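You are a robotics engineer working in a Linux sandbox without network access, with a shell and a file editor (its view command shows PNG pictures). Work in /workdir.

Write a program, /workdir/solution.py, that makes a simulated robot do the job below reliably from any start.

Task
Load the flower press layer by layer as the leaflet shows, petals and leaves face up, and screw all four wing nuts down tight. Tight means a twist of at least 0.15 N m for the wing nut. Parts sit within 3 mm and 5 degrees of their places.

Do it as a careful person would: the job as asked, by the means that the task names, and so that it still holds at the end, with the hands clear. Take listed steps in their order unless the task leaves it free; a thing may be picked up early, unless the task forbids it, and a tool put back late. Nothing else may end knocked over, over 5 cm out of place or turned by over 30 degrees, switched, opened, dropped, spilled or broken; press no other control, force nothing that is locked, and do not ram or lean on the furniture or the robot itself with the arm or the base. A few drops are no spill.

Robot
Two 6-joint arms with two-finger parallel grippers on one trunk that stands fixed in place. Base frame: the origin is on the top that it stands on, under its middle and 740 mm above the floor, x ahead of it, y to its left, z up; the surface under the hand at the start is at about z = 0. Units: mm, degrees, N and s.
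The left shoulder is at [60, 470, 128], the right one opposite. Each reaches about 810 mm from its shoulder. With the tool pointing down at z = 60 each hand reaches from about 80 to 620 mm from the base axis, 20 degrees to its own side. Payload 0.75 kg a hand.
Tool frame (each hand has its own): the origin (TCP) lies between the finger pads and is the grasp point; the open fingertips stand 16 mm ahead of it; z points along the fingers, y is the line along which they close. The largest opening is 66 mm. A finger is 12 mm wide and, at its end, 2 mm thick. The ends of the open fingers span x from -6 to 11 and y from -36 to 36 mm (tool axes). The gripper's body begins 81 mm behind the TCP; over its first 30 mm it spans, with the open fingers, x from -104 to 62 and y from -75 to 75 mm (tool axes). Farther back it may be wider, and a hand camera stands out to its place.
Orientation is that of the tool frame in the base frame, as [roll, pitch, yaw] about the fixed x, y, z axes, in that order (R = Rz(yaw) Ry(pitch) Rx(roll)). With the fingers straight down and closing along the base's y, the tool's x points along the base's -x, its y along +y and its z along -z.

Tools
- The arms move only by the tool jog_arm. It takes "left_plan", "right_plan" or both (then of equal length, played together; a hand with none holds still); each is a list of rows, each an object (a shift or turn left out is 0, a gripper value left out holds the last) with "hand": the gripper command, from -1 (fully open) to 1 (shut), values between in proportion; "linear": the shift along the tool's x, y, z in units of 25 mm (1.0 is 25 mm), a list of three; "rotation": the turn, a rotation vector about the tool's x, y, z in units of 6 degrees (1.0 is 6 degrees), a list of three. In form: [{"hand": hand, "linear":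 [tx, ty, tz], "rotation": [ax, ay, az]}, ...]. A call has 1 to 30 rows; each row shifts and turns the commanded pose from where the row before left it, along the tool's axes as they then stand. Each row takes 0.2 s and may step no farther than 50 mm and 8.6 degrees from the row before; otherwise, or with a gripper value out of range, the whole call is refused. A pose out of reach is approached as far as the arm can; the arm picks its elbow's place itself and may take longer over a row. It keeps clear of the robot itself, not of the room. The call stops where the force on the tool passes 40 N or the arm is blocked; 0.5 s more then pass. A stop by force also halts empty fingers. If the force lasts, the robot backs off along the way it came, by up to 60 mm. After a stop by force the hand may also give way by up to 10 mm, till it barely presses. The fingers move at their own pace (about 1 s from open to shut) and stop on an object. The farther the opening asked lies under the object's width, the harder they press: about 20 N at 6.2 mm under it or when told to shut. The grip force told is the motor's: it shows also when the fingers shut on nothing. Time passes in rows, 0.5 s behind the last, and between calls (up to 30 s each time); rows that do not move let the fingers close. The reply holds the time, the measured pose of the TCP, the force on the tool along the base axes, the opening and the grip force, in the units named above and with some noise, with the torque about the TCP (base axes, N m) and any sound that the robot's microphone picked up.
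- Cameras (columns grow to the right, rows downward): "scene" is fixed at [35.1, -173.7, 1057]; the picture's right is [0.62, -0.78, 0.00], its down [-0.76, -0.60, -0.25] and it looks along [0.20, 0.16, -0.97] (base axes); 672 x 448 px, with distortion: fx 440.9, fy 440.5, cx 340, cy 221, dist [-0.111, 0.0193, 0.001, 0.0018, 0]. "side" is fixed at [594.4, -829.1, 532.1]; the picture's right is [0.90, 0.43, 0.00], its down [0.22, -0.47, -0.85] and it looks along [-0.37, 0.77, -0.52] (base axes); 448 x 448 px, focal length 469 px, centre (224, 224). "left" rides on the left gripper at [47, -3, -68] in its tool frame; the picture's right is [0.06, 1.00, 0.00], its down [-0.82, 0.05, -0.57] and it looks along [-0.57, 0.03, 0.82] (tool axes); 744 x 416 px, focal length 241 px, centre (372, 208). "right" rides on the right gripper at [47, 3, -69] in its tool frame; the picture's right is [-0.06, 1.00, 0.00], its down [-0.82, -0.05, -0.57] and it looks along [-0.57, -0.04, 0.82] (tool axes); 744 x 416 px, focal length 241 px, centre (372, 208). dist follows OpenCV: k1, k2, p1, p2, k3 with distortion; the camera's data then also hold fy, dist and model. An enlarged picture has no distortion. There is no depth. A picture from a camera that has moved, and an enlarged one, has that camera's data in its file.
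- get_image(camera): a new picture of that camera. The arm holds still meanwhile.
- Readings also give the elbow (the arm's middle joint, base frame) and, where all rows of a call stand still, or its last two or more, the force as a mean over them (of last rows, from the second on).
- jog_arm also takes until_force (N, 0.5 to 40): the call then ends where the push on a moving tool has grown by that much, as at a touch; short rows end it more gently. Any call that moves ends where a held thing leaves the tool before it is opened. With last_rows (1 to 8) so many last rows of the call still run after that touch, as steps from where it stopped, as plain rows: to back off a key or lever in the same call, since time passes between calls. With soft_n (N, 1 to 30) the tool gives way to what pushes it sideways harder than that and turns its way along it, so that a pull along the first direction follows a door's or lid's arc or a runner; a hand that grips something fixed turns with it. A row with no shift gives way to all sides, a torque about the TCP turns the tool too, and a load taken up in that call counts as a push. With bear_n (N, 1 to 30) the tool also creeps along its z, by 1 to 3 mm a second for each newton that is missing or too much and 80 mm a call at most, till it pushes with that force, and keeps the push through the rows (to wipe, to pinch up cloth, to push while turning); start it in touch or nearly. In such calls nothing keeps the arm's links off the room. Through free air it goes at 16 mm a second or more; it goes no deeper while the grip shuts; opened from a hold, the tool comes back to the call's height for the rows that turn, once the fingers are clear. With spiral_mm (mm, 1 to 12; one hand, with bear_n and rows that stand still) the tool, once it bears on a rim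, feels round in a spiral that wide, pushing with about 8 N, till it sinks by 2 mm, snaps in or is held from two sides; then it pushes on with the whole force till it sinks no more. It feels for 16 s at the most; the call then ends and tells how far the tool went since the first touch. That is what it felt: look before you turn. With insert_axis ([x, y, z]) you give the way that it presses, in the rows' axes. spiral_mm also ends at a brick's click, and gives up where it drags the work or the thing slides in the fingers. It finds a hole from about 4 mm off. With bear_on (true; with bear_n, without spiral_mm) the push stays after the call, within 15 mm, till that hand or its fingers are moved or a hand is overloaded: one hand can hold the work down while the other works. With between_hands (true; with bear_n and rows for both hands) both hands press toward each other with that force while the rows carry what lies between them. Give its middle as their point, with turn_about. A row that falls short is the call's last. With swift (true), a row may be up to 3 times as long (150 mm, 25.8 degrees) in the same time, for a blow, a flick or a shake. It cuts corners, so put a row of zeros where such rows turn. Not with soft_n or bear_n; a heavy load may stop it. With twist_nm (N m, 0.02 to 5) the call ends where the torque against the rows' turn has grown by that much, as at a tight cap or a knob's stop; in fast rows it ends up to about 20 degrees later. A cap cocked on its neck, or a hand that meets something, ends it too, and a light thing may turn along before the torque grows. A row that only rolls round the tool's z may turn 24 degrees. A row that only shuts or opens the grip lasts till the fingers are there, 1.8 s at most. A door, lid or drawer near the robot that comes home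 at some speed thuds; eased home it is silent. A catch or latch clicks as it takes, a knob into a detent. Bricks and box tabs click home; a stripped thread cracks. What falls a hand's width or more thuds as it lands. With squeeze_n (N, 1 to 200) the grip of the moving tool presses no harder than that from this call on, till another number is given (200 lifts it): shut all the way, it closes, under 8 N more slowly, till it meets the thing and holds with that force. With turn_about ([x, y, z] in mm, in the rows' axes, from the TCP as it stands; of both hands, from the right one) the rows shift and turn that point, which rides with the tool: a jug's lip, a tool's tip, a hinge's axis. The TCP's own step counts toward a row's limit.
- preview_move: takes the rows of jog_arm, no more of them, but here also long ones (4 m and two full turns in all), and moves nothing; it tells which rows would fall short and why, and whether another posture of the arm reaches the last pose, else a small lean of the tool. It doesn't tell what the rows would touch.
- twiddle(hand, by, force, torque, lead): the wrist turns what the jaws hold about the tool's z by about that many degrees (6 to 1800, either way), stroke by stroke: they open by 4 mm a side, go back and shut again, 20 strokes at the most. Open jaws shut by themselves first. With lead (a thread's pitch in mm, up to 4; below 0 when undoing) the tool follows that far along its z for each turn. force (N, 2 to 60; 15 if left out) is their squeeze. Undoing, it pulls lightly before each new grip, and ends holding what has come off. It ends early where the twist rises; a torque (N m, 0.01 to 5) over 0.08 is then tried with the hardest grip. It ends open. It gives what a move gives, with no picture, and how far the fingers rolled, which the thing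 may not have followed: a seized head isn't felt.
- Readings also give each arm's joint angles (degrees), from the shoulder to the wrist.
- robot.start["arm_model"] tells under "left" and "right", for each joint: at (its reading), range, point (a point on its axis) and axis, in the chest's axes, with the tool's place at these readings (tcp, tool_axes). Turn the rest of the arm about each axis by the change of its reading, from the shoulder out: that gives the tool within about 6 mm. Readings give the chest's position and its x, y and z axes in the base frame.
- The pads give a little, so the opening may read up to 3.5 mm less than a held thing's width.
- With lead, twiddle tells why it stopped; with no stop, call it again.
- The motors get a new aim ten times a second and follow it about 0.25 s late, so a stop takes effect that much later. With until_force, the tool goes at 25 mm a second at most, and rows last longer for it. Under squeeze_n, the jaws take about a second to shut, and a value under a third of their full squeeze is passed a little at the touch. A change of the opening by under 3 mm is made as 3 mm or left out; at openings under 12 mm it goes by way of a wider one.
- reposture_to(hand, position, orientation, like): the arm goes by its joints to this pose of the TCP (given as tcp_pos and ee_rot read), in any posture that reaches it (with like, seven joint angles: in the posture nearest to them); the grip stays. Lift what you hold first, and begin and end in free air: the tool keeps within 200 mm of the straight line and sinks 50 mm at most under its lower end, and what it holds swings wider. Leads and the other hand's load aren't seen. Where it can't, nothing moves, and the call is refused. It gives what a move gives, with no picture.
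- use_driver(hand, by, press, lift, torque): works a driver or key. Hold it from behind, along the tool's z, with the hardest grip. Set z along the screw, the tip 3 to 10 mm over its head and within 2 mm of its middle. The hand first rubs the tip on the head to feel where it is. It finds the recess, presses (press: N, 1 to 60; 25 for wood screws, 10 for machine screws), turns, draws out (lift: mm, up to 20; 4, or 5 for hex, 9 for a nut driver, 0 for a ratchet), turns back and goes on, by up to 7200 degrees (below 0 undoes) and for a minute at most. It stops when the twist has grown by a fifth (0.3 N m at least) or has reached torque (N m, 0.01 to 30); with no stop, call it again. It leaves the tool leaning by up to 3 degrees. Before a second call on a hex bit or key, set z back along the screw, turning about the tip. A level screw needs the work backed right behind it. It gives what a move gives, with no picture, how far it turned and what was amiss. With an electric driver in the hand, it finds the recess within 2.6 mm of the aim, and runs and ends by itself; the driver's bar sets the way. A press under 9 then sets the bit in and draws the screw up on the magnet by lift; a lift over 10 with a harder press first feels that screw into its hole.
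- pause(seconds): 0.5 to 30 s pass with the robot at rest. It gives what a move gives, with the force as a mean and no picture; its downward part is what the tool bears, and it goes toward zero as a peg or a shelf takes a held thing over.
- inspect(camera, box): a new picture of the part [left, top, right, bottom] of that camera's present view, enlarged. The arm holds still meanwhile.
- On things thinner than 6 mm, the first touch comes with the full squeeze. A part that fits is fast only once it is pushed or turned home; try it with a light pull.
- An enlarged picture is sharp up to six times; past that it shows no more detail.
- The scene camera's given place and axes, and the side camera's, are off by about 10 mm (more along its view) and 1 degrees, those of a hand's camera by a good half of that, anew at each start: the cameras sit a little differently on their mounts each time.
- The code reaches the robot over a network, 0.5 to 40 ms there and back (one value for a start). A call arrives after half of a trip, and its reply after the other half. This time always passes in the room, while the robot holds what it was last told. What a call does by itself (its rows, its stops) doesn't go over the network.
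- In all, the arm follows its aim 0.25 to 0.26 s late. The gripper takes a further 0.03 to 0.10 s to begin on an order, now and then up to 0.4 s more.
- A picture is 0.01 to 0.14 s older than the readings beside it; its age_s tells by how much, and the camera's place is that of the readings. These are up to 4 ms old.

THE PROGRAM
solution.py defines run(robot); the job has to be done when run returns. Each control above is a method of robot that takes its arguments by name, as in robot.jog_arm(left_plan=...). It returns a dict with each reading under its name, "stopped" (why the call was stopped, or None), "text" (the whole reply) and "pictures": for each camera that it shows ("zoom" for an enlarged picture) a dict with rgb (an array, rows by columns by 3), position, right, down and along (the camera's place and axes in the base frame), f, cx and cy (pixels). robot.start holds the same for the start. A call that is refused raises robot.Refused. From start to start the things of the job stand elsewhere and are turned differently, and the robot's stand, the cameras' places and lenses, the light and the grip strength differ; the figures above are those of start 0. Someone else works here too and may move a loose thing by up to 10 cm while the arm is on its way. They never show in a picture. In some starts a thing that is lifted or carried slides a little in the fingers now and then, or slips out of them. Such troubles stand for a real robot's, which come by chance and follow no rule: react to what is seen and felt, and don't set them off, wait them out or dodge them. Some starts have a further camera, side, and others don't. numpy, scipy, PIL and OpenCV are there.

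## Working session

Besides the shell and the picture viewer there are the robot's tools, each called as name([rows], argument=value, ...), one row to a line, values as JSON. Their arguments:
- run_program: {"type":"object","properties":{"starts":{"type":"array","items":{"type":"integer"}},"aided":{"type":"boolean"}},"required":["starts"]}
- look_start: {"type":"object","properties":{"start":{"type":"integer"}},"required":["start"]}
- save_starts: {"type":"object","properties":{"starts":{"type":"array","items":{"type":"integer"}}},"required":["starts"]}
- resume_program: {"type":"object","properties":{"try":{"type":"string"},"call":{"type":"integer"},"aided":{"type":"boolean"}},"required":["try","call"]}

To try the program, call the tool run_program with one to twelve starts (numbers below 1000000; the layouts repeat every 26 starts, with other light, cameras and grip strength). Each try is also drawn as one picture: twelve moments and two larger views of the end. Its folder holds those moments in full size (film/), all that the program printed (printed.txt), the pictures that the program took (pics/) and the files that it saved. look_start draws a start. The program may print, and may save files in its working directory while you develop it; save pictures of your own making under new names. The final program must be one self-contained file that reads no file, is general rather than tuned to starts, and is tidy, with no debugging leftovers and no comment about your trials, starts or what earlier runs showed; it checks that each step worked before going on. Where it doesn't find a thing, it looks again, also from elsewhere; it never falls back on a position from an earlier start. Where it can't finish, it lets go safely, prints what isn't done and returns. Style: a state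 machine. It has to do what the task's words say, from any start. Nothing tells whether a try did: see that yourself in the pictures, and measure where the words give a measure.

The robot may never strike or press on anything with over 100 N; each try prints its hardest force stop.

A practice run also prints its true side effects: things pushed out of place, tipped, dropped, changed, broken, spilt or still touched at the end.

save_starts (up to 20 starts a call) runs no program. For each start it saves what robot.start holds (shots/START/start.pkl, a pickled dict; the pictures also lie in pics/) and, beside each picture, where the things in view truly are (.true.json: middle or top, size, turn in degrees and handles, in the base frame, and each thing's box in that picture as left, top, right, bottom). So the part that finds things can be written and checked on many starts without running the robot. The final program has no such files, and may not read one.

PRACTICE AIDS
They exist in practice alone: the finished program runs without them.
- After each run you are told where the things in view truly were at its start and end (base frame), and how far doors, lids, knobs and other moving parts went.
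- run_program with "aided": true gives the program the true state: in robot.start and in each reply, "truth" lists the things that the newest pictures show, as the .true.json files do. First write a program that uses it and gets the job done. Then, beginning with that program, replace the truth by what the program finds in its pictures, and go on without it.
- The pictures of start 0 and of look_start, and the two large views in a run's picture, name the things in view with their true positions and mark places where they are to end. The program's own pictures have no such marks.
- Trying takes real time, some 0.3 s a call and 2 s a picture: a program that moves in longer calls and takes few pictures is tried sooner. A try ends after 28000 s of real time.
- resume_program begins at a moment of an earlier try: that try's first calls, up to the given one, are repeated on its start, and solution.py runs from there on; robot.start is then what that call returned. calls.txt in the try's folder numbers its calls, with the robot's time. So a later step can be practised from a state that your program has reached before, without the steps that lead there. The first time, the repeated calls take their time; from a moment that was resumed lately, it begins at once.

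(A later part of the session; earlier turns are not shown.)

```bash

    def find_press(self):
        """Looks for the press where it was last, and then all over the table."""
        press = self.press
        places = [] if press.pose is None else [(self.arm, press.pose[:2, 3])]
        for arm, place in places + [(self.right, place) for place in self.lookouts("right")]:
            self.use(arm)
            rough = arm not in self.calibrated
            guesses = hunt(self.overlook(place), PLANK, press.top - 7, 7, True, 3)
            if press.pose is not None:
                guesses = [guess @ turn(2, 180 * (abs(wrap(yaw_of(guess) - yaw_of(press.pose))) > 90))
                           for guess in guesses]
            for guess in guesses:
                shot = arm.shoot_at(press.shape, guess, 30)
                fit = fit_wood(shot, press.shape, guess, [0, 1] if press.collars else range(2, 6), rough)
                if fit.score > 0.72 and (press.layers or fit.score > fit_wood(shot, BOARD.shape, guess, [1], rough).score):
                    press.pose = level(*fit.pose[:2, 3], 0, yaw_of(fit.pose))
                    if not press.layers:
                        self.calibration.new_place(press.pose)
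                        self.calibration.add(arm.body, fit, True)
                        press.pose = self.calibration.places[-1]
                    self.press_found, self.sighted_by = True, None
                    return State.CHOOSE
        raise Trouble("the press is not to be seen")

    def calibrate(self):
        """Looks at the bare base from the postures that tell most about the arm's errors."""
        arm, calibration = self.arm, self.calibration
        views = []
        for yaw, lean, distance in itertools.product(range(-180, 180, 30), (-10, 5, 20, 35), (230, 320, 420)):
            tool = arm.viewpoint(carry(self.press.pose, [0, 0, 30]), yaw, lean, distance)
            if tool[2, 3] > 130 and arm.effort(tool) < 22 and not self.room.intrusion(carry(tool, HAND_POINTS), 30):
                views.append((tool, distance))
        misses = 0
        while calibration.count(arm.body) < 8:
            if misses > 2 or not views:
                raise Trouble("the views of the base do not agree")
            count, base = calibration.count(arm.body), calibration.places[-1]
            gains = [calibration.gain(arm.body, arm.body.joints(tool), distance) if count > 1
                     else -abs(distance - 320) - abs(arm.body.joints(tool)[[3, 5]]).sum() for tool, distance in views]
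            arm.travel(views.pop(np.argmax(gains))[0])
            shot = arm.shoot_at(BASE, base, 12 if count > 2 else 40)
            if count > 2:
                fit = Fit(shot, BASE, base, 6, 2, (6, 4, 1.5, 2))
            else:
                fit = fit_wood(shot, BASE, Fit(shot, BASE, base, 30, 8, (20, 10, 4, 8), warm=True).pose, range(2, 6), True)
            if fit.score > 0.72:
                calibration.add(arm.body, fit, True)
            misses += calibration.count(arm.body) <= count
        self.press.pose = calibration.places[-1]
        self.calibrated.add(arm)
        return State.CHOOSE

    def survey(self):
        """Finds the parts on this arm's side, and where the table is free."""
        arm = self.arm
        others = [part for part in self.parts if (part.kind in SHEETS) == (arm is self.right)]
        shots, found = [], []
        for place in self.lookouts(arm.side):
            shots.append(self.overlook(place))
            if arm is self.left:
                self.find_sheets(shots[-1], found)
            else:
                self.find_board(shots[-1], found)
                self.find_small_parts(shots[-1], found)
        self.parts = others + found
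        for shot in shots:
            self.room.carve(shot, [self.press] + [part for part in self.parts if part.kind not in SHEETS])
        self.room.build()
        self.surveyed.add(arm)
        return State.CHOOSE

    def move_press(self):
        """Drags the press by a stud to where the arms work well, after clearing its way."""
        arm, press = self.arm, self.press
        stance = None

        def effort(drag):
            nonlocal stance
            ends = [shift(*carry(pose, [*STUDS[drag[0]], 0])) for pose in (press.pose, drag[1][-1])]
            stance = min(((lean / 5 + max(arm.effort(end @ grip, 30, STUD_TOP + 1) for end in ends) / 2, grip)
                          for yaw in range(0, 360, 30) for lean in (0, 20)
                          for grip in [pinch(press.top + 11, yaw, lean, 4)]), key=lambda pair: pair[0])
            return stance[0]

        options = list(drags(press.pose, self.room, [part for part in self.parts if part.kind not in SHEETS],
                             press.wanted in SHEETS))
        if not options:
            self.drags_left = 0
            return State.CHOOSE
        number, path, blocking = drag = easiest(options, effort, 300)
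        if blocking:
            self.set_aside(blocking[0], path)
            return State.CHOOSE
        self.drags_left -= 1
        effort(drag)
        arm.grip(30)
        arm.travel(shift(*press.stud(number)[:3, 3]) @ shift(z=STUD_TOP + 15 - press.top) @ stance[1])
        self.sight(6)
        tool = shift(*press.stud(number)[:3, 3]) @ stance[1]
        arm.settle(shift(z=STUD_TOP - press.top) @ tool, 1.5)
        self.go_down(tool)
        arm.grip(0, squeeze_n=12)
        if arm.gap < 2:
            raise Trouble("the fingers missed the stud")
        way = carry(path[-1], [*STUDS[number], 0]) - press.stud(number)[:3, 3]
        press.pose, self.press_found = path[-1], False
        arm.play(arm.line(shift(*way[:2]) @ arm.goal, 8))
        arm.grip(30)
        arm.rise(130)
        return State.CHOOSE

    def sight_press(self):
        """Measures the press from the posture in which the next layer will be laid,
        and counts that layer if it is there already."""
        arm, press, kind = self.arm, self.press, self.press.wanted
        arm.opening = kind.opening
        arm.travel(self.seat(kind) @ shift(z=STUD_TOP + 28) @ layer_grip(kind))
        self.sight(5)
        place = press.pose @ shift(z=press.top)
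        fit = self.spot(kind.shape, place, 3, (2, 1.5, 1, 2), 2)
        if kind is BOARD:
            there = fit.score > SURE and fit.share([1]) > SURE
        else:
            there = fit.score > SURE and kind_of_sheet(fit, self.mat[arm]) is kind
        miss = to_twist(inverse(place) @ fit.pose)
        if there and np.linalg.norm(miss[:3]) < 3.5:
            press.layers.append(kind)
            self.parts = [part for part in self.parts if apart(part.pose, place) > 20]
        elif any(apart(part.pose, place) < 5 for part in self.parts):
            raise Trouble(f"the {kind.name} does not lie in its place")
        self.sighted_by = arm if (press.wanted in SHEETS) == (kind in SHEETS) else None
        return State.CHOOSE

    def lay_layer(self):
        """Takes the next sheet or the board, and lets it down between or over the studs."""
        arm, press, kind = self.arm, self.press, self.press.wanted
        part, grip, seat = self.next_part(kind), layer_grip(kind), self.seat(kind)
        self.sighted_by = None
        self.mind(part)
        part.pose = easiest([(0, part.frame @ turn(2, flip)) for flip in (0, 180)],
                            lambda frame: arm.effort(frame @ grip, kind.opening, Room.CLUTTER))
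        self.pick(part, grip)
        over = seat @ shift(z=STUD_TOP + 30)
        arm.travel(easiest([(0, over @ shift(y=side) @ grip) for side in (-100, 100)],
                           lambda tool: arm.effort(tool) + apart(tool, arm.tool) / 50))
        self.check_load()
        fit = self.spot(press.shape, press.pose, 5, (3, 2, 0.7, 2), 2)
        if fit.score < 0.45 or apart(fit.pose, press.pose) > 3.5:
            raise Trouble("the press is not where it was")
        arm.travel(over @ grip)
        for _ in range(3):
            self.line_up(seat @ shift(z=STUD_TOP + 8), grip)
            if self.thread(seat @ shift(z=STUD_TOP - 10)):
                break
            arm.rise(arm.tool[2, 3] + 25, 8)
        else:
            raise Trouble(f"the {kind.name} catches on the studs")
        jut = -carry(inverse(arm.hold), finger_points(arm.gap))[:, 2].min()
        self.go_down(seat @ shift(z=press.top + (-2 if kind is BOARD else 1.5 + max(0, jut))) @ inverse(arm.hold), 6)
        self.let_go(seat @ shift(z=press.top))
        return State.SIGHT_PRESS

    def set_collar(self):
        arm, press = self.arm, self.press
        number = min(set(range(4)) - press.collars)
        part = self.next_part(COLLAR)
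        self.pick(part, self.choose_grip(part))
        facing = turn(2, easiest([(0, yaw) for yaw in range(0, 360, 15)], lambda yaw: abs(arm.body.joints(
            press.stud(number) @ level(0, 0, STUD_TOP, yaw) @ inverse(arm.hold))[5]) / 20 + arm.effort(
            press.stud(number) @ level(0, 0, press.top + 4, yaw) @ inverse(arm.hold), COLLAR.opening)))
        arm.travel(press.stud(number) @ shift(z=STUD_TOP + 35) @ facing @ inverse(arm.hold))
        self.check_load()
        self.sight(5)
        for _ in range(3):
            arm.settle(press.stud(number) @ shift(z=STUD_TOP + 7) @ facing @ inverse(arm.hold), 0.6)
            if self.thread(press.stud(number) @ shift(z=press.top + 4) @ facing):
                break
            arm.rise(arm.tool[2, 3] + 25, 8)
        else:
            raise Trouble("the collar catches on the stud")
        place = press.stud(number) @ shift(z=press.top)
        self.let_go(place)
        arm.rise(110)
        fit = self.spot(COLLAR.shape, place, 3, (2, 2, 0.5, 0.1), 0)
        if fit.score < SURE or np.linalg.norm(fit.pose[:3, 3] - place[:3, 3]) > 3:
            raise Trouble("the collar is not on its stud")
        press.collars.add(number)
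        self.parts.remove(part)
        return State.CHOOSE

    def stand_nut(self):
        self.set_aside(self.next_part(NUT), [self.press.pose])
        return State.CHOOSE

    def start_nut(self):
        """Sets an upright nut on a stud and turns it till the thread has taken it."""
        arm, press = self.arm, self.press
        number = min(set(range(4)) - set(press.nuts))
        part = self.next_part(NUT)
        self.pick(part, self.choose_grip(part))
        for _ in range(3):
            facing = turn(2, min(range(0, 360, 5), key=lambda yaw: abs(110 + arm.body.joints(
                press.stud(number) @ level(0, 0, STUD_TOP, yaw) @ inverse(arm.hold))[5])))
            arm.travel(press.stud(number) @ shift(z=STUD_TOP + 40) @ facing @ inverse(arm.hold))
            self.check_load()
            self.sight(5)
            foot = press.stud(number)
            for height in (28, 14):
                arm.settle(foot @ shift(z=STUD_TOP + height) @ facing @ inverse(arm.hold), 0.8)
                foot = self.spot_stud(foot)
            self.check_load()
            tool = foot @ shift(z=STUD_TOP + 6) @ facing @ inverse(arm.hold)
            arm.settle(tool, 0.4)
            self.go_down(shift(z=-10) @ tool, 3)
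            self.roll(160, 12)
            self.check_load()
            seated = carry(inverse(foot), arm.carried[:3, 3])
            if np.hypot(*seated[:2]) < 2.5 and STUD_TOP - 5 < seated[2] < STUD_TOP - 1.3:
                press.nuts[number] = inverse(press.pose) @ levelled(arm.carried)
                self.loose.append(number)
                self.parts.remove(part)
                arm.load = None
                arm.grip(NUT.opening)
                return State.RUN_DOWN
            arm.rise(arm.tool[2, 3] + 25, 8)
        raise Trouble("the nut does not take the thread")

    def run_down(self):
        """Spins a nut down, in half turns, till it is close over its collar."""
        arm, press, number = self.arm, self.press, self.loose[0]
        for _ in range(5):
            before = self.reach_nut(number)
            strokes = int((before - 0.6) / (PITCH / 2))
            for stroke in range(min(strokes, 6)):
                if stroke:
                    self.roll(-20, 22)
                arm.grip(0, squeeze_n=20)
                stopped = self.roll(160, 18, twist_nm=0.25)
                arm.grip(NUT.opening)
                if stopped:
                    break
            if strokes <= 6:
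                self.loose.remove(number)
                arm.rise(125)
                return State.CHOOSE
        raise Trouble("the nut does not go down")

    def tighten(self):
        """Tightens the nuts crosswise, round after round, till none of them gives any more."""
        arm, press = self.arm, self.press
        number = next(iter(press.nuts))
        self.reach_nut(number)
        turned = -arm.joints[5]
        for _ in range(8):
            arm.grip(0, squeeze_n=200)
            tight = self.turn_till_tight()
            turned += arm.joints[5]
            arm.grip(NUT.opening)
            if tight:
                break
            self.roll(arm.aim[5] - 180, 22)
            turned -= arm.joints[5]
        else:
            raise Trouble("the nut does not get tight")
        arm.rise(125)
        press.nuts[number] = press.nuts.pop(number)
        self.tight = self.tight | {number} if turned < 60 else set()
        return State.CHOOSE

    def recover(self):
        """Puts back what the hand holds, and has everything looked for anew."""
        arm = self.arm
        self.searches += 1
        self.press_found = False
        self.surveyed.discard(arm)
        self.empty_hand()
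        return State.CHOOSE

    def finish(self):
        press = self.press
        missing = [f"the {kind.name} is not laid" for kind in LEAFLET[len(press.layers):]]
        missing += [f"{4 - len(done)} {what}" for done, what in (
            (press.collars, "collars are not on"), (self.tight, "wing nuts are not tight")) if len(done) < 4]
        print("Not done: " + "; ".join(missing) if missing else "The press is loaded and screwed down.")
        self.empty_hand()
        self.mind()
        self.arm.travel(PARKING[self.arm.side])
        return State.DONE

    # -- Looking ------------------------------------------------------------

    def use(self, arm):
        """Only one arm is over the work at a time."""
        if arm is not self.arm:
            self.arm.travel(PARKING[self.arm.side])
            self.arm = arm

    def mind(self, but=None):
        things = self.parts + [self.press] * (self.press.pose is not None)
        self.room.furnish([thing for thing in things if thing is not but])

    def lookouts(self, side):
        """The places to look at; they shift after each trouble."""
        return LOOKOUTS[side] + carry(turn(2, 137 * self.searches), [50 * (self.searches > 0), 0, 0])[:2]

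    def overlook(self, place):
        """A picture of the table around a place."""
        arm = self.arm
        arm.opening = OPEN
        options = [(abs(lean - 4) + abs(yaw) / 4 + (400 - distance) / 5, (yaw, lean, distance))
                   for yaw in range(-90, 91, 15) for lean in range(-20, 41, 6) for distance in (400, 350)]

        def effort(view):
            tool = arm.viewpoint(np.r_[place, 0], *view)
            return 2 * arm.effort(tool) + self.room.intrusion(carry(tool, HAND_POINTS), 30)

        arm.travel(arm.viewpoint(np.r_[place, 0], *easiest(options, effort, 300)))
        return arm.shoot(box=FREE_FIELD)

    def find_sheets(self, shot, found):
        self.mat[self.arm] = colour_of_mat(shot)
        for guess in hunt(shot, SHEET, RACK_TOP + 3, 2.5, False, 12):
            if all(apart(guess, thing.pose) > 25 for thing in found + [self.press]):
                fit = Fit(shot, CARD.shape, guess @ shift(z=RACK_TOP), 4, 4, (4, 2, 0.7, 4))
                kind = fit.score > 0.7 and kind_of_sheet(fit, self.mat[self.arm])
                if kind and shot.shows(carry(fit.view, kind.shape.corners)).all():
                    found.append(Part(kind, levelled(fit.pose)))

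    def find_board(self, shot, found):
        if BOARD not in self.press.layers + [part.kind for part in found]:
            for guess in hunt(shot, PLANK, 8, 5, True, 3):
                if apart(guess, self.press.pose) > 60:
                    fit = fit_wood(shot, BOARD.shape, guess, [1], False)
                    if fit.score > 0.72:
                        found.append(Part(BOARD, levelled(fit.pose)))
                        return

    def find_small_parts(self, shot, found):
        for point in specks(shot, [self.press] + [part for part in found if part.kind is BOARD]):
            if all(apart(point, part.pose) > 20 for part in found):
                score, part = fit_small_part(self.arm.shoot_at(NUT.shape, shift(*point), 15), point)
                if score > SURE:
                    found.append(part)

    def spot(self, shape, pose, slack, doubt, slack_yaw):
        """Fits a thing near where it should be, in an enlarged picture."""
        arm = self.arm
        shot = arm.shoot_at(shape, pose, 8 + slack)
        if arm.load:
            shot.cover(arm.load.shape, arm.carried, 2)
        return Fit(shot, shape, pose, slack, slack_yaw, doubt)

    def sight(self, slack):
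        """Measures anew where the press stands."""
        fit = self.spot(self.press.shape, self.press.pose, slack, (3, 2, 0.7, 3), slack / 2)
        if fit.score < 0.5:
            raise Trouble("the press is not where it was")
        self.press.pose = levelled(fit.pose)

    def spot_stud(self, foot):
        """Measures a stud with its collar; the collar tells the height, but may sit off centre."""
        level_z = self.press.top + COLLAR.height
        tip = (circle(2.05, 16), STUD_TOP)
        fit = self.spot(Shape([stud((0, 0), level_z)], [tip, (circle(8.65), level_z)]), foot, 4, (2, 1, 0.2, 0.1), 0)
        fit = Fit(fit.shot, Shape([stud((0, 0), level_z + 1)], [tip]), fit.pose, 1.5, 0, (2, 0.1, 0.1, 0.1))
        if fit.score < 0.5:
            raise Trouble("the stud is not to be seen")
        return levelled(fit.pose)

    def check_load(self):
        """Measures how the load sits in the fingers; returns how far it has shifted there."""
        arm, shape = self.arm, self.arm.load.shape
        shot = arm.shoot_at(shape, arm.carried, 14)
        pivot = arm.tool @ shift(4, 0, FINGERTIP - 4)
        round_one = arm.load.kind is COLLAR
        fit = best_fit((Fit(shot, shape, pivot @ shift(x=slide) @ turn(1, pitch) @ inverse(pivot) @ arm.carried,
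                            3, 0 if round_one else 3, (2, 2, 3, 0.1 if round_one else 3))
                        for slide in (0, -6, 6) for pitch in (0, -8, 8, -16, 16, -26, 26)), 0.8)
        if fit.score < 0.5 or arm.gap < 5:
            raise Trouble(f"the {arm.load.kind.name} is not in the fingers as it should be")
        shifted = np.linalg.norm(carry(fit.pose, shape.corners) - carry(arm.carried, shape.corners), axis=1).max()
        arm.hold = inverse(arm.tool) @ fit.pose
        return shifted

    # -- Handling -----------------------------------------------------------

    def next_part(self, kind):
        """The part of a kind to take next: an upright one, and the nearest to the press."""
        parts = [part for part in self.parts if part.kind is kind]
        if not parts:
            raise Trouble(f"no {kind.name} is to be seen")
        return min(parts, key=lambda part: (part.lies, apart(part.pose, self.press.pose)))

    def seat(self, kind):
        """The press's pose, turned end for end if the arm lays a layer better so."""
        return easiest([(0, self.press.pose @ turn(2, flip)) for flip in (0, 180)], lambda seat: max(
            self.arm.effort(seat @ shift(z=z) @ layer_grip(kind), floor=STUD_TOP + 20)
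            for z in (self.press.top + 2, STUD_TOP + 8)), 150)

    def choose_grip(self, part):
        if part.kind is BOARD:
            grips = [(0, turn(2, flip) @ layer_grip(BOARD)) for flip in (0, 180)]
        elif part.kind is COLLAR:
            grips = [(lean / 3, pinch(4.5, yaw, lean, 3)) for yaw in range(0, 360, 15) for lean in (0, 10, 20, 30)]
        elif part.lies:
            grips = [(0, TIPPING_GRIP)] + [(15 + abs(lean) / 4, wing_grip(yaw, lean))
                                           for yaw in (0, 180) for lean in (-28, -14, 0, 14, 28)]
        else:
            grips = [(0, body_grip(yaw, 1.5)) for yaw in (0, 180)]
        self.mind(part)
        return easiest(grips, lambda grip: self.arm.effort(part.frame @ grip, part.opening))

    def go_down(self, tool, pace=9):
        stopped = self.arm.lower(tool, pace)
        if stopped:
            raise Trouble(stopped)

    def pick(self, part, grip):
        """Homes in on a part by sight, grips it and lifts it a little."""
        arm, kind = self.arm, part.kind
        hover = kind.height - carry(grip, [4, 0, FINGERTIP])[2] + 12 + 20 * (kind is BOARD) - 5 * part.lies
        tilt, yaw = (4 if part.lies else 1), (0 if kind is COLLAR else 1)
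        arm.opening = part.opening
        arm.travel(shift(z=hover + 42) @ part.frame @ grip)
        for attempt in range(5):
            slack = 3 if attempt else 10
            fit = self.spot(part.shape, part.pose, slack, (slack / 2.5 + 1, 2, tilt, 0.1 + 4 * yaw), 0.7 * slack * yaw)
            if fit.score < SURE:
                raise Trouble(f"the {kind.name} is not where it was")
            part.pose = fit.pose
            miss = carry(inverse(arm.tool), (shift(z=hover) @ part.frame @ grip)[:3, 3])
            if attempt and abs(miss[1]) < 1.2 and np.linalg.norm(miss) < 3:
                break
            arm.settle(shift(z=hover) @ part.frame @ grip, 0.8)
        self.origin = part.frame @ grip
        self.go_down(self.origin, 7)
        arm.grip(0, squeeze_n=6 if part.lies else kind.squeeze)
        arm.load, arm.hold = part, inverse(arm.tool) @ part.pose
        if arm.gap < 5:
            raise Trouble(f"the fingers missed the {kind.name}")
        arm.rise(arm.tool[2, 3] + 14, 8)
        self.check_load()

    def let_go(self, pose):
        """Opens the fingers on a part that should come to rest in a pose."""
        arm, part = self.arm, self.arm.load
        arm.grip(part.opening)
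        part.pose, arm.load = pose, None

    def set_aside(self, part, path):
        """Takes a part to a roomy spot off the press's path. A lying nut is stood up there
        if the grip allows it; if not, it is laid so that the next grip will."""
        arm = self.arm
        grip = self.choose_grip(part)
        put = wing_grip(0, 42) if grip is TIPPING_GRIP else grip
        then = TIPPING_GRIP if part.lies and put is grip else body_grip(0, 1.5) if part.lies else grip
        room = 115 if part.kind is BOARD else 50
        others = [other for other in self.parts if other is not part]
        options = []
        for reach, heading in itertools.product(range(260, 441, 30), range(-30, 80, 6)):
            spot = (shift(*SHOULDERS["right"][:2]) @ turn(2, heading) @ shift(reach))[:3, 3]
            if (self.room.at(self.room.space, spot) > room and all(apart(spot, pose) > room + 90 for pose in path)
                    and all(apart(spot, other.pose) > room + (85 if other.kind is BOARD else 10) for other in others)):
                options += [(apart(spot, part.pose) / 40, shift(*spot) @ turn(2, yaw)) for yaw in range(0, 360, 20)]
        frame = easiest(options, lambda frame: sum(arm.effort(frame @ way, part.opening) for way in (put, then)))
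        self.pick(part, grip)
        tool = frame @ put
        arm.travel(shift(z=30) @ tool)
        self.check_load()
        tool = shift(z=0.5 - carry(tool @ arm.hold, part.shape.corners)[:, 2].min()) @ tool
        arm.settle(shift(z=15) @ tool, 2)
        self.go_down(tool, 6)
        rest = Part(part.kind, arm.carried)
        self.let_go(lying(*rest.frame[:2, 3], yaw_of(rest.frame)) if rest.lies
                    else level(*rest.pose[:2, 3], 0, yaw_of(rest.pose)))
        arm.play(arm.line(arm.goal @ shift(z=-35), 15))

    def empty_hand(self):
        """Puts a load back where it was taken, opens the fingers and rises."""
        arm = self.arm
        if arm.load and arm.gap > 5:
            arm.travel(shift(z=25) @ self.origin)
            arm.settle(shift(z=15) @ self.origin, 2)
            arm.lower(shift(z=1) @ self.origin, 5)
        arm.grip(arm.load.opening if arm.load else max(arm.opening, NUT.opening))
        arm.load = None
        arm.rise(140)

    def line_up(self, goal, grip):
        """Brings the layer in the hand to a pose, by sight."""
        arm = self.arm
        for attempt in range(5):
            self.check_load()
            if tilt_of(grip @ arm.hold) > 9:
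                raise Trouble(f"the {arm.load.kind.name} hangs aslant in the fingers")
            corners = carry(inverse(goal) @ arm.carried, at_height(STUDS, 0))
            if attempt and np.linalg.norm(corners[:, :2] - STUDS, axis=1).max() < 0.9:
                return
            arm.settle(goal @ inverse(arm.hold), 0.5)

    def thread(self, goal):
        """Lowers the load past the studs' tips; tells whether it went freely."""
        arm = self.arm
        stopped = arm.lower(goal @ inverse(arm.hold), 4)
        return self.check_load() < 3.5 and not stopped and arm.carried[2, 3] < goal[2, 3] + 4

    # -- Screwing -----------------------------------------------------------

    def reach_nut(self, number):
        """Brings the open fingers round a nut on its stud; returns its gap over the collar."""
        arm, press = self.arm, self.press
        pose = press.pose @ press.nuts[number]
        arm.opening = NUT.opening
        for height in (50, 26):
            flip = min((0, 180), key=lambda flip: abs(70 + arm.body.joints(pose @ body_grip(flip, height))[5]))
            if height > 30:
                arm.travel(pose @ body_grip(flip, height))
                self.sight(10)
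                pose = press.pose @ press.nuts[number]
            else:
                arm.travel(pose @ body_grip(flip, height + 10))
                arm.settle(pose @ body_grip(flip, height), 0.6)
            shot = arm.shoot_at(NUT.shape, pose, 10)
            fit = best_fit((Fit(shot, NUT.shape, pose @ shift(z=z) @ turn(2, yaw), 3, 15, (2, 2, 0.5, 10))
                            for z in (0, -3) for yaw in range(0, 180, 30)), 0.85)
            if fit.score < SURE:
                raise Trouble("the nut is not to be seen on its stud")
            pose = levelled(fit.pose)
        press.nuts[number] = inverse(press.pose) @ pose
        flip = min((0, 180), key=lambda flip: abs(arm.joints[5] - arm.body.joints(pose @ body_grip(flip, 3))[5]))
        if apart(arm.tool, pose @ body_grip(flip, 3)) > 0.9:
            arm.settle(pose @ body_grip(flip, 26), 0.6)
        self.go_down(pose @ body_grip(flip, 3), 6)
        return press.nuts[number][2, 3] - press.top - COLLAR.height

    def roll(self, angle, step, **options):
        """Turns the wrist alone to an angle, by so many degrees a row. Returns why it stopped short, or None."""
        arm = self.arm
        way = angle - arm.aim[5]
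        return arm.send(arm.aim + np.outer(np.linspace(0, way, 2 + int(abs(way) / step))[1:], WRIST_ROLL), **options)

    def turn_till_tight(self):
        """Turns the gripped nut slowly, for one stroke at most; tells whether it has got tight."""
        arm = self.arm
        while arm.aim[5] < 155:
            if self.roll(min(160, arm.aim[5] + 90), 3.2, twist_nm=0.12) or arm.torque[2] > 0.12:
                while arm.aim[5] < 160:
                    self.roll(arm.aim[5] + 3, 1.6)
                    if arm.torque[2] > TIGHT:
                        return True
        return False


def run(robot):
    Job(robot).run()
EOF
python3 - <<'EOF'
p='/workdir/src/b_things.py'; s=open(p).read()
s=s.replace('''    @property
    def frame(self):''','''    @property
    def opening(self):
        return 50 if self.lies else self.kind.opening

    @property
    def frame(self):''')
s=s.replace('''    @property
    def top(self):''','''    @property
    def wanted(self):
        """The kind of the next layer, if there is one."""
        return LEAFLET[len(self.layers)] if BOARD not in self.layers else None

    @property
    def top(self):''')
s=s.replace('''def wing_grip(''','''def layer_grip(kind):
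    """Sheets are taken by their long edges, the board by its knob."""
    return pinch(27, 90, -12, 7) if kind is BOARD else pinch(kind.height / 2, 0, -22, 3.5)


def wing_grip(''')
s+='''

TIPPING_GRIP = wing_grip(0, -28)
'''
open(p,'w').write(s)
EOF
cat > dev/hook.py <<'EOF'


# ======== development hooks ========
STOP_AT=None
def _named(): return {id(v):k for k,v in globals().items() if isinstance(v,(Shape,Kind)) or v is TIPPING_GRIP or (isinstance(v,type) and v.__module__==Shape.__module__)}
def dump(obj,path):
    N=_named()
    class P(pickle.Pickler):
        def persistent_id(s,o):
            if isinstance(o,Proxy): return 'ROBOT'
            if isinstance(o,State): return 'State.'+o.name
            return N.get(id(o))
    import gzip
    with gzip.open(path,'wb',1) as f: P(f,4).dump(obj)
def load(path,robot=None):
    import gzip
    class U(pickle.Unpickler):
        def persistent_load(s,k): return robot if k=='ROBOT' else State[k[6:]] if k.startswith('State.') else globals()[k]
    return U(gzip.open(path,'rb')).load()
def LOG(*a):
    with open('trace.txt','a') as o: print(f'[{JOB.robot.n} {JOB.robot.t:.0f}s]',*a,file=o)
def _shape_name(sh):
    for k in (CARD,PINK,GREEN,WHITE,PAD,BOARD,COLLAR,NUT):
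        if k.shape is sh: return k.name.replace(' ','_')
    return 'press' if len(sh.solids)>3 else 'stud' if len(sh.solids)==1 else 'fingers'
JOB=None
def install(job):
    global JOB; JOB=job
    os.makedirs('ov',exist_ok=True); os.makedirs('st',exist_ok=True); os.makedirs('sh',exist_ok=True)
    best={}
    def flush():
        for (n,name),(f,who) in best.items():
            cv2.imwrite(f'ov/{n:04d}_{name}.jpg',overlay(f,f'{n} {who} {name}'))
            with open('trace.txt','a') as o: print(f'    [{n}] {who} {name} s={f.score:.2f} n={f.count} {P6(f.pose)}',getattr(f,'looks',''),file=o)
        best.clear()
    init=Fit.__init__
    def fit_init(s,shot,shape,guess,*a,**k):
        init(s,shot,shape,guess,*a,**k); key=(shot.n,_shape_name(shape))
        fr=sys._getframe(1)
        while fr.f_code.co_name in('<genexpr>','best_fit','attempt','fit_wood','spot'): fr=fr.f_back
        if key not in best or s.score>=best[key][0].score or fr.f_code.co_name=='spot_stud': best[key]=(s,fr.f_code.co_name)
    Fit.__init__=fit_init
    shoot=Arm.shoot
    def arm_shoot(a,*x,**k):
        flush(); s=shoot(a,*x,**k); s.n=job.robot.n
        with open(f'sh/{s.n:04d}.pkl','wb') as f: pickle.dump(dict(n=s.n,side=a.side,joints=s.joints,camera=s.camera,focal=s.focal,middle=s.middle,gap=a.gap,tool=a.tool,state=job.state.name,box=k.get('box'),truth=job.robot.truth,png=cv2.imencode('.jpg',s.rgb,[1,97,cv2.IMWRITE_JPEG_SAMPLING_FACTOR,cv2.IMWRITE_JPEG_SAMPLING_FACTOR_444])[1]),f)
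        return s
    Arm.shoot=arm_shoot
    def wrapstate(st):
        f=getattr(Job,st.name.lower())
        def g(self):
            flush()
            if st is not State.CHOOSE:
                LOG('==',st.name,self.arm.side,'L%d C%d N%d'%(len(self.press.layers),len(self.press.collars),len(self.press.nuts)),P6(self.press.pose) if self.press.pose is not None else '')
                dump(self,f'st/{self.robot.n:04d}_{st.name}.pkl')
                if STOP_AT and STOP_AT(self): print('stop at',st.name,self.robot.n,self.robot.t); return State.DONE
            try: return f(self)
            except Trouble as e: flush(); LOG('!! TROUBLE',e); print(f'[{self.robot.n}]',end=' '); raise
            finally:
                flush()
                if st is State.SURVEY: LOG('parts',*[f'{p.kind.name}{P6(p.pose)}' for p in self.parts if (p.kind in SHEETS)==(self.arm is self.left)])
                if st is State.CALIBRATE: LOG('misfits',np.round(self.calibration.misfits),self.arm.body.errors)
        setattr(Job,st.name.lower(),g)
    for st in State:
        if st is not State.DONE: wrapstate(st)
RESUME=None
def run(robot):
    if RESUME:
        n=int(os.path.basename(RESUME)[:4]); robot=Proxy(robot,n); job=load(RESUME,robot)
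    else: robot=Proxy(robot); job=Job(robot)
    install(job); job.run(); print('calls',robot.n,'time',robot.t)
EOF
cat > mk.sh <<'EOF'
#!/bin/bash
# usage: mk.sh [python lines appended]   |  mk.sh final
cd /workdir
if [ "$1" = final ]; then cat src/*.py > solution.py; else (cat src/*.py dev/h.py dev/hook.py; for l in "$@"; do echo "$l"; done) > solution.py; fi
python3 -m py_compile solution.py && wc -l solution.py
EOF
chmod +x mk.sh; ./mk.sh 'STOP_AT=lambda j: j.state is State.SIGHT_PRESS'; python3 -m pyflakes solution.py 2>&1 | head; python3 -c "
import solution as s
print(len(s.FINGER_POINTS),len(s.HAND_POINTS)); print(s.TIPPING_GRIP)"
```

```text
/dev/vda        252G  3.0G   79G   4% /
1945 solution.py
python3.13: No module named pyflakes
165 569
[[-0.88  0.   -0.47 20.7 ]
 [ 0.    1.    0.    0.  ]
 [ 0.47  0.   -0.88 15.4 ]
 [ 0.    0.    0.    1.  ]]
```

```bash
cd /workdir; wc -l src/*.py dev/h.py dev/hook.py
```

```text
  146 src/a_geometry.py
  181 src/b_things.py
  175 src/c_shot.py
  152 src/d_kin.py
   81 src/e_a_room.py
  244 src/e_b_arm.py
  127 src/f_find.py
   60 src/g_plan.py
  661 src/h_job.py
   46 dev/h.py
   71 dev/hook.py
 1944 total
```

run_program(starts=[9,5], aided=true)

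```text
start 9: the program ran to its end; ended at 234 s after 132 calls; force stops 0; side effects: none; picture: runs/035_start9/film.png
truly, at the start (base frame, mm): press base middle [279.0, -42.0, 37.0], turned 86.0 degrees; press card middle [237.0, 100.0, 18.0], turned 7.0 degrees; blotter middle [398.0, 215.0, 17.0], turned 7.0 degrees; press card middle [224.0, 189.0, 18.0], turned 8.0 degrees; blotter middle [372.0, 393.0, 17.0], turned 10.0 degrees; press card middle [211.0, 278.0, 18.0], turned 10.0 degrees; blotter middle [411.0, 125.0, 17.0], turned 10.0 degrees; press card middle [198.0, 367.0, 18.0], turned 7.0 degrees; press pad middle [385.0, 304.0, 19.0], turned 8.0 degrees; top board middle [456.0, -251.0, 19.0], turned -74.0 degrees; collar middle [96.0, -283.0, 5.0], turned 150.0 degrees; collar middle [418.0, 23.0, 5.0], turned -57.0 degrees; collar middle [269.0, -362.0, 5.0], turned -107.0 degrees; collar middle [485.0, -392.0, 5.0], turned 99.0 degrees; wing nut middle [438.0, -73.0, 7.0], turned 159.0 degrees; wing nut middle [339.0, -213.0, 7.0], turned -79.0 degrees
truly, at the end (base frame, mm): press base middle [258.0, -74.0, 37.0], turned 90.0 degrees; press card middle [237.0, 100.0, 18.0], turned 7.0 degrees; blotter middle [398.0, 215.0, 17.0], turned 7.0 degrees; press card middle [224.0, 189.0, 18.0], turned 8.0 degrees; blotter middle [372.0, 393.0, 17.0], turned 10.0 degrees; press card middle [211.0, 278.0, 18.0], turned 10.0 degrees; blotter middle [411.0, 125.0, 17.0], turned 10.0 degrees; press card middle [198.0, 367.0, 18.0], turned 7.0 degrees; press pad middle [385.0, 304.0, 19.0], turned 8.0 degrees; top board middle [456.0, -251.0, 19.0], turned -74.0 degrees; collar middle [96.0, -283.0, 5.0], turned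 150.0 degrees; collar middle [418.0, 23.0, 5.0], turned -57.0 degrees; collar middle [269.0, -362.0, 5.0], turned -107.0 degrees; collar middle [485.0, -392.0, 5.0], turned 99.0 degrees; wing nut middle [438.0, -73.0, 7.0], turned 159.0 degrees; wing nut middle [339.0, -213.0, 7.0], turned -79.0 degrees
[6] PREPARE: the left arm cannot reach [290. 470. 260.]
[60] MOVE_PRESS: stopped in row 8 (right hand): the held thing left the tool; the commanded pose is now the measured one
stop at SIGHT_PRESS 132 233.7
calls 132 time 233.7

start 5: the program ran to its end; ended at 464 s after 312 calls; force stops 0; side effects: none; picture: runs/035_start5/film.png
truly, at the start (base frame, mm): press base middle [443.0, -244.0, 37.0], turned 3.0 degrees; press card middle [193.0, 207.0, 18.0], turned -16.0 degrees; blotter middle [386.0, 249.0, 17.0], turned -16.0 degrees; press card middle [216.0, 294.0, 18.0], turned -15.0 degrees; blotter middle [432.0, 423.0, 17.0], turned -13.0 degrees; press card middle [239.0, 381.0, 18.0], turned -13.0 degrees; blotter middle [363.0, 162.0, 17.0], turned -13.0 degrees; press card middle [262.0, 468.0, 18.0], turned -16.0 degrees; press pad middle [409.0, 336.0, 19.0], turned -15.0 degrees; top board middle [429.0, -409.0, 19.0], turned -156.0 degrees; collar middle [417.0, -157.0, 5.0], turned -44.0 degrees; collar middle [274.0, 35.0, 5.0], turned -128.0 degrees; collar middle [350.0, 2.0, 5.0], turned -132.0 degrees; collar middle [293.0, -238.0, 5.0], turned 154.0 degrees; wing nut middle [415.0, -94.0, 7.0], turned 150.0 degrees; wing nut middle [273.0, -196.0, 7.0], turned -178.0 degrees
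truly, at the end (base frame, mm): press base middle [340.0, -142.0, 37.0], turned -75.0 degrees; press card middle [193.0, 207.0, 18.0], turned -16.0 degrees; blotter middle [386.0, 249.0, 17.0], turned -16.0 degrees; press card middle [216.0, 294.0, 18.0], turned -15.0 degrees; blotter middle [432.0, 423.0, 17.0], turned -13.0 degrees; press card middle [239.0, 381.0, 18.0], turned -13.0 degrees; blotter middle [363.0, 162.0, 17.0], turned -13.0 degrees; press card middle [262.0, 468.0, 18.0], turned -16.0 degrees; press pad middle [409.0, 336.0, 19.0], turned -15.0 degrees; top board middle [429.0, -409.0, 19.0], turned -156.0 degrees; collar middle [264.0, -305.0, 5.0], turned -43.0 degrees; collar middle [274.0, 35.0, 5.0], turned -128.0 degrees; collar middle [350.0, 2.0, 5.0], turned -132.0 degrees; collar middle [293.0, -238.0, 5.0], turned 154.0 degrees; wing nut middle [415.0, -94.0, 7.0], turned 150.0 degrees; wing nut middle [147.0, -194.0, 10.0], turned 73.0 degrees
[6] PREPARE: the left arm cannot reach [290. 470. 260.]
[97] MOVE_PRESS: stopped in row 18 (right hand): the held thing left the tool; the commanded pose is now the measured one
[135] MOVE_PRESS: stopped in row 13 (right hand): the held thing left the tool; the commanded pose is now the measured one
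[173] MOVE_PRESS: stopped in row 11 (right hand): the held thing left the tool; the commanded pose is now the measured one
[214] MOVE_PRESS: stopped in row 11 (right hand): the held thing left the tool; the commanded pose is now the measured one
[252] MOVE_PRESS: stopped in row 10 (right hand): the held thing left the tool; the commanded pose is now the measured one
[300] CALIBRATE: the views of the base do not agree
stop at SIGHT_PRESS 312 464.0
calls 312 time 464.0
```

```bash
cd /workdir; cut -c1-230 runs/035_start5/trace.txt | sed -n '1,75p' | grep -v 'find_small\|find_board'; sed -n '92,99p' runs/035_start5/log.txt | cut -c1-250; sed -n '56,62p' runs/035_start9/log.txt | cut -c1-250
```

```text
[2 0s] == PREPARE right L0 C0 N0 
    [5] prepare fingers s=0.99 n=153 (290.3 -524.9 263.7 y-179.4 t179.4) 
[6 7s] !! TROUBLE the left arm cannot reach [290. 470. 260.]
[6 7s] == RECOVER right L0 C0 N0 
[7 8s] == FIND_PRESS right L0 C0 N0 
    [10] find_press press s=0.98 n=597 (471.4 -242.0 17.5 y3.2 t4.7) 
    [10] find_press top_board s=0.85 n=462 (469.2 -241.3 28.3 y3.2 t4.5) 
[10 12s] == CALIBRATE right L0 C0 N0 (430.8 -229.5 0.0 y4.8 t0.0)
    [12] calibrate press s=0.98 n=462 (432.5 -230.3 2.8 y4.6 t0.8) 
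    [14] calibrate press s=0.93 n=557 (434.3 -230.6 1.3 y5.1 t0.5) 
    [19] calibrate press s=0.87 n=509 (430.9 -230.0 -0.3 y4.5 t0.1) 
    [21] calibrate press s=0.93 n=427 (430.6 -231.3 -0.0 y4.6 t0.4) 
    [23] calibrate press s=0.97 n=480 (429.8 -230.7 -0.0 y4.5 t0.2) 
    [25] calibrate press s=0.92 n=368 (430.3 -230.5 0.2 y4.5 t0.1) 
    [27] calibrate press s=0.86 n=526 (430.3 -231.0 -0.4 y4.5 t0.2) 
[27 54s] misfits [ 2. 14.  4.  5.  1.  4.  1.  1.  1.] [-0.   -0.41  0.25  4.83  1.52  0.42  0.    0.02 -0.03 -0.25 -0.09 -0.    4.05 -0.77  4.77  0.    0.01  0.01  0.    0.    0.37]
[27 54s] == SURVEY right L0 C0 N0 (430.3 -230.5 0.0 y4.5 t0.0)
    [30] fit_small_part collar s=0.35 n=143 (139.4 -306.3 0.1 y-0.0 t0.0) 
    [30] fit_small_part wing_nut s=0.41 n=88 (138.2 -309.8 -0.0 y79.9 t0.0) 
    [31] fit_small_part collar s=0.34 n=142 (140.9 -287.3 -0.0 y-0.0 t0.0) 
    [31] fit_small_part wing_nut s=0.42 n=92 (141.4 -292.5 -0.0 y48.7 t0.1) 
    [32] fit_small_part collar s=0.30 n=185 (178.6 -198.7 0.2 y-0.0 t0.0) 
    [32] fit_small_part wing_nut s=0.92 n=149 (183.4 -201.5 6.6 y-89.7 t91.8) 
    [33] fit_small_part collar s=0.86 n=160 (255.3 45.1 -0.3 y0.0 t0.1) 
    [33] fit_small_part wing_nut s=0.38 n=103 (256.6 46.8 -0.0 y34.7 t0.0) 
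    [34] fit_small_part collar s=0.38 n=150 (256.4 -190.1 -0.0 y0.0 t0.0) 
    [34] fit_small_part wing_nut s=0.87 n=118 (259.9 -195.7 6.9 y-177.3 t91.4) 
    [35] fit_small_part collar s=0.73 n=142 (280.2 -227.9 0.4 y0.0 t0.0) 
    [35] fit_small_part wing_nut s=0.41 n=91 (282.4 -227.6 -0.0 y134.3 t0.0) 
    [36] fit_small_part collar s=0.81 n=132 (331.8 13.3 -0.2 y0.0 t0.1) 
    [36] fit_small_part wing_nut s=0.46 n=87 (333.6 10.4 -0.0 y35.9 t0.0) 
    [37] fit_small_part collar s=0.48 n=113 (396.2 -81.4 0.0 y0.0 t0.0) 
    [37] fit_small_part wing_nut s=0.82 n=90 (394.4 -89.8 7.0 y151.8 t89.0) 
    [38] fit_small_part collar s=0.81 n=111 (402.7 -144.1 -0.2 y0.0 t0.0) 
    [38] fit_small_part wing_nut s=0.44 n=88 (398.4 -136.1 7.0 y7.7 t91.9) 
    [51] fit_small_part collar s=0.46 n=139 (135.2 -295.7 0.1 y0.0 t0.0) 
    [51] fit_small_part wing_nut s=0.96 n=105 (129.2 -296.9 6.8 y78.0 t91.0) 
[53 86s] parts wing nut(183.4 -201.5 6.6 y-89.7 t91.8) collar(255.3 45.1 -0.3 y0.0 t0.1) wing nut(259.9 -195.7 6.9 y-177.3 t91.4) collar(280.2 -227.9 0.4 y0.0 t0.0) collar(331.8 13.3 -0.2 y0.0 t0.1) wing nut(394.4 -89.8 7.0 y151.8
[53 86s] == MOVE_PRESS right L0 C0 N0 (430.3 -230.5 0.0 y4.5 t0.0)
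    [55] pick collar s=0.85 n=241 (402.2 -143.4 0.6 y-0.0 t0.4) 
    [58] pick collar s=0.92 n=334 (402.2 -143.4 0.6 y-0.0 t0.4) 
    [62] check_load collar s=0.73 n=188 (394.1 -146.4 5.5 y-2.0 t28.0) 
    [66] check_load collar s=0.92 n=197 (252.6 -295.6 32.3 y0.6 t3.8) 
[70 114s] == MOVE_PRESS right L0 C0 N0 (430.3 -230.5 0.0 y4.5 t0.0)
    [72] pick wing_nut s=0.97 n=204 (259.7 -195.4 7.4 y-177.2 t90.9) 
    [76] pick wing_nut s=0.98 n=249 (259.6 -195.4 7.3 y-177.1 t89.8) 
    [80] check_load wing_nut s=0.84 n=170 (256.9 -202.6 17.1 y-175.2 t92.3) 
    [84] check_load wing_nut s=0.82 n=229 (132.7 -186.4 26.4 y89.6 t21.9) 
[88 147s] == MOVE_PRESS right L0 C0 N0 (430.3 -230.5 0.0 y4.5 t0.0)
    [92] sight press s=0.94 n=418 (430.7 -231.0 0.5 y4.4 t0.3) 
[97 169s] !! TROUBLE stopped in row 18 (right hand): the held thing left the tool; the commanded pose is now the measured one
[97 169s] == RECOVER right L0 C0 N0 (243.7 -83.3 0.0 y-58.5 t0.0)
[100 173s] == FIND_PRESS right L0 C0 N0 (243.7 -83.3 0.0 y-58.5 t0.0)
    [103] find_press press s=0.84 n=464 (396.7 -200.6 -1.0 y-29.0 t0.1) 
    [103] find_press top_board s=0.15 n=318 (402.2 -200.7 -0.9 y-28.9 t0.5) 
[103 176s] == SURVEY right L0 C0 N0 (397.0 -200.9 0.0 y-29.0 t0.0)
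    [106] fit_small_part collar s=0.84 n=168 (253.0 -295.9 0.6 y-0.0 t0.1) 
    [106] fit_small_part wing_nut s=0.37 n=110 (257.1 -293.3 -0.1 y156.5 t0.0) 
    [107] fit_small_part collar s=0.69 n=156 (280.5 -227.4 0.2 y0.0 t0.1) 
    [107] fit_small_part wing_nut s=0.38 n=106 (283.1 -224.5 0.0 y34.4 t0.0) 
    [108] fit_small_part collar s=0.90 n=150 (332.0 14.4 -0.3 y-0.0 t0.1) 
    [108] fit_small_part wing_nut s=0.44 n=100 (333.0 12.2 -0.0 y22.0 t0.0) 
    [109] fit_small_part collar s=0.16 n=120 (422.8 -564.8 -0.0 y0.0 t0.0) 
    [109] fit_small_part wing_nut s=0.28 n=92 (420.8 -562.8 -0.1 y110.6 t0.0) 
    [112] fit_small_part collar s=0.83 n=141 (254.7 45.5 0.0 y0.0 t0.0) 
    [112] fit_small_part wing_nut s=0.41 n=104 (256.1 47.1 -0.1 y120.0 t0.0) 
    [113] fit_small_part collar s=0.43 n=120 (394.8 -80.8 0.1 y-0.0 t0.0) 
    [113] fit_small_part wing_nut s=0.90 n=93 (394.0 -89.1 6.6 y151.9 t89.8) 
92 inspect 154.7 right 0 {}      
93 jog_arm 157.1 right 9 {} [392.6, -271.0, 100.6] [33.2, 8.3, 0.0, 104.6, -4.9, 64.7, 32.6] [1.2, 0.2, 5.0] [-0.15, 0.16, 0.0] 29.6 0.1 head pan, tilt: [5.5, 61.5]
94 jog_arm 159.5 right 9 {} [390.3, -272.3, 96.6] [33.2, 8.8, 0.0, 104.7, -4.8, 65.3, 33.0] [1.3, 0.5, 4.1] [-0.09, 0.23, -0.01] 29.6 0.1 head pan, tilt: [5.5, 61.5]
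95 jog_arm 161.8 right 9 {} [387.1, -270.9, 46.1] [33.4, 12.8, 0.0, 109.9, -4.9, 55.8, 32.8] [2.0, 0.6, 3.6] [-0.17, 0.17, 0.01] 29.6 0.0 head pan, tilt: [5.5, 61.5]
96 jog_arm 164.3 right 1 {'squeeze_n': 12} [386.9, -271.5, 43.4] [33.4, 13.2, 0.0, 109.9, -4.9, 55.8, 32.8] [1.1, 0.0, 3.5] [0.06, 0.08, -0.08] 5.3 13.2 head pan, tilt: [5.5, 61.5]
97 jog_arm 168.7 right 30 {} [309.5, -179.2, 41.4] [51.5, 13.7, 0.0, 109.5, -5.0, 56.1, 50.8] [0.1, -0.5, -0.6] [0.09, -0.12, 0.02] 0.0 20.4 head pan, tilt: [5.5, 61.5] stopped in row 18 (right hand): the held thing left the tool; the commanded pose 
98 jog_arm 170.1 right 1 {} [309.9, -179.5, 41.4] [51.5, 13.7, 0.0, 109.5, -5.2, 56.1, 50.9] [0.6, 0.6, 0.2] [-0.05, 0.08, -0.06] 42.2 0.0 head pan, tilt: [5.5, 61.5]
99 jog_arm 172.0 right 7 {} [310.0, -181.8, 139.2] [51.5, 6.6, 0.0, 99.0, -5.0, 74.9, 50.6] [0.3, 0.0, -5.0] [0.14, -0.14, 0.03] 42.2 0.0 head pan, tilt: [5.5, 61.5]
56 inspect 104.5 right 0 {}      
57 jog_arm 106.9 right 9 {} [254.8, -101.9, 95.7] [63.9, 15.9, 0.0, 94.6, -3.8, 70.7, 60.8] [0.4, 3.0, 4.1] [-0.24, 0.16, -0.04] 30.0 0.0
58 jog_arm 109.2 right 9 {} [254.3, -101.7, 45.0] [63.8, 19.6, 0.0, 99.6, -3.9, 61.6, 60.9] [1.3, 2.8, 3.0] [-0.25, 0.06, -0.01] 30.0 0.0
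59 jog_arm 112.0 right 1 {'squeeze_n': 12} [254.7, -101.6, 44.1] [63.8, 19.6, 0.0, 99.8, -3.9, 61.1, 60.6] [0.0, 0.4, 2.9] [0.13, 0.07, -0.06] 5.3 13.2
60 jog_arm 114.6 right 8 {} [217.8, -128.2, 37.4] [66.9, 14.5, 0.0, 109.2, -3.8, 57.9, 63.1] [0.4, 0.4, 0.3] [-0.11, 0.04, 0.0] 0.0 26.2 stopped in row 8 (right hand): the held thing left the tool; the commanded pose is now the measured one
61 jog_arm 115.9 right 1 {} [217.8, -128.2, 37.4] [66.9, 14.5, 0.0, 109.3, -3.8, 57.9, 63.1] [0.8, 2.1, -0.6] [-0.09, 0.03, -0.05] 42.4 0.1
62 jog_arm 117.8 right 7 {} [219.6, -131.3, 141.5] [66.7, 6.7, 0.0, 98.5, -3.7, 77.5, 62.7] [-0.4, 0.2, -5.9] [0.24, -0.19, 0.06] 42.4 0.1
```

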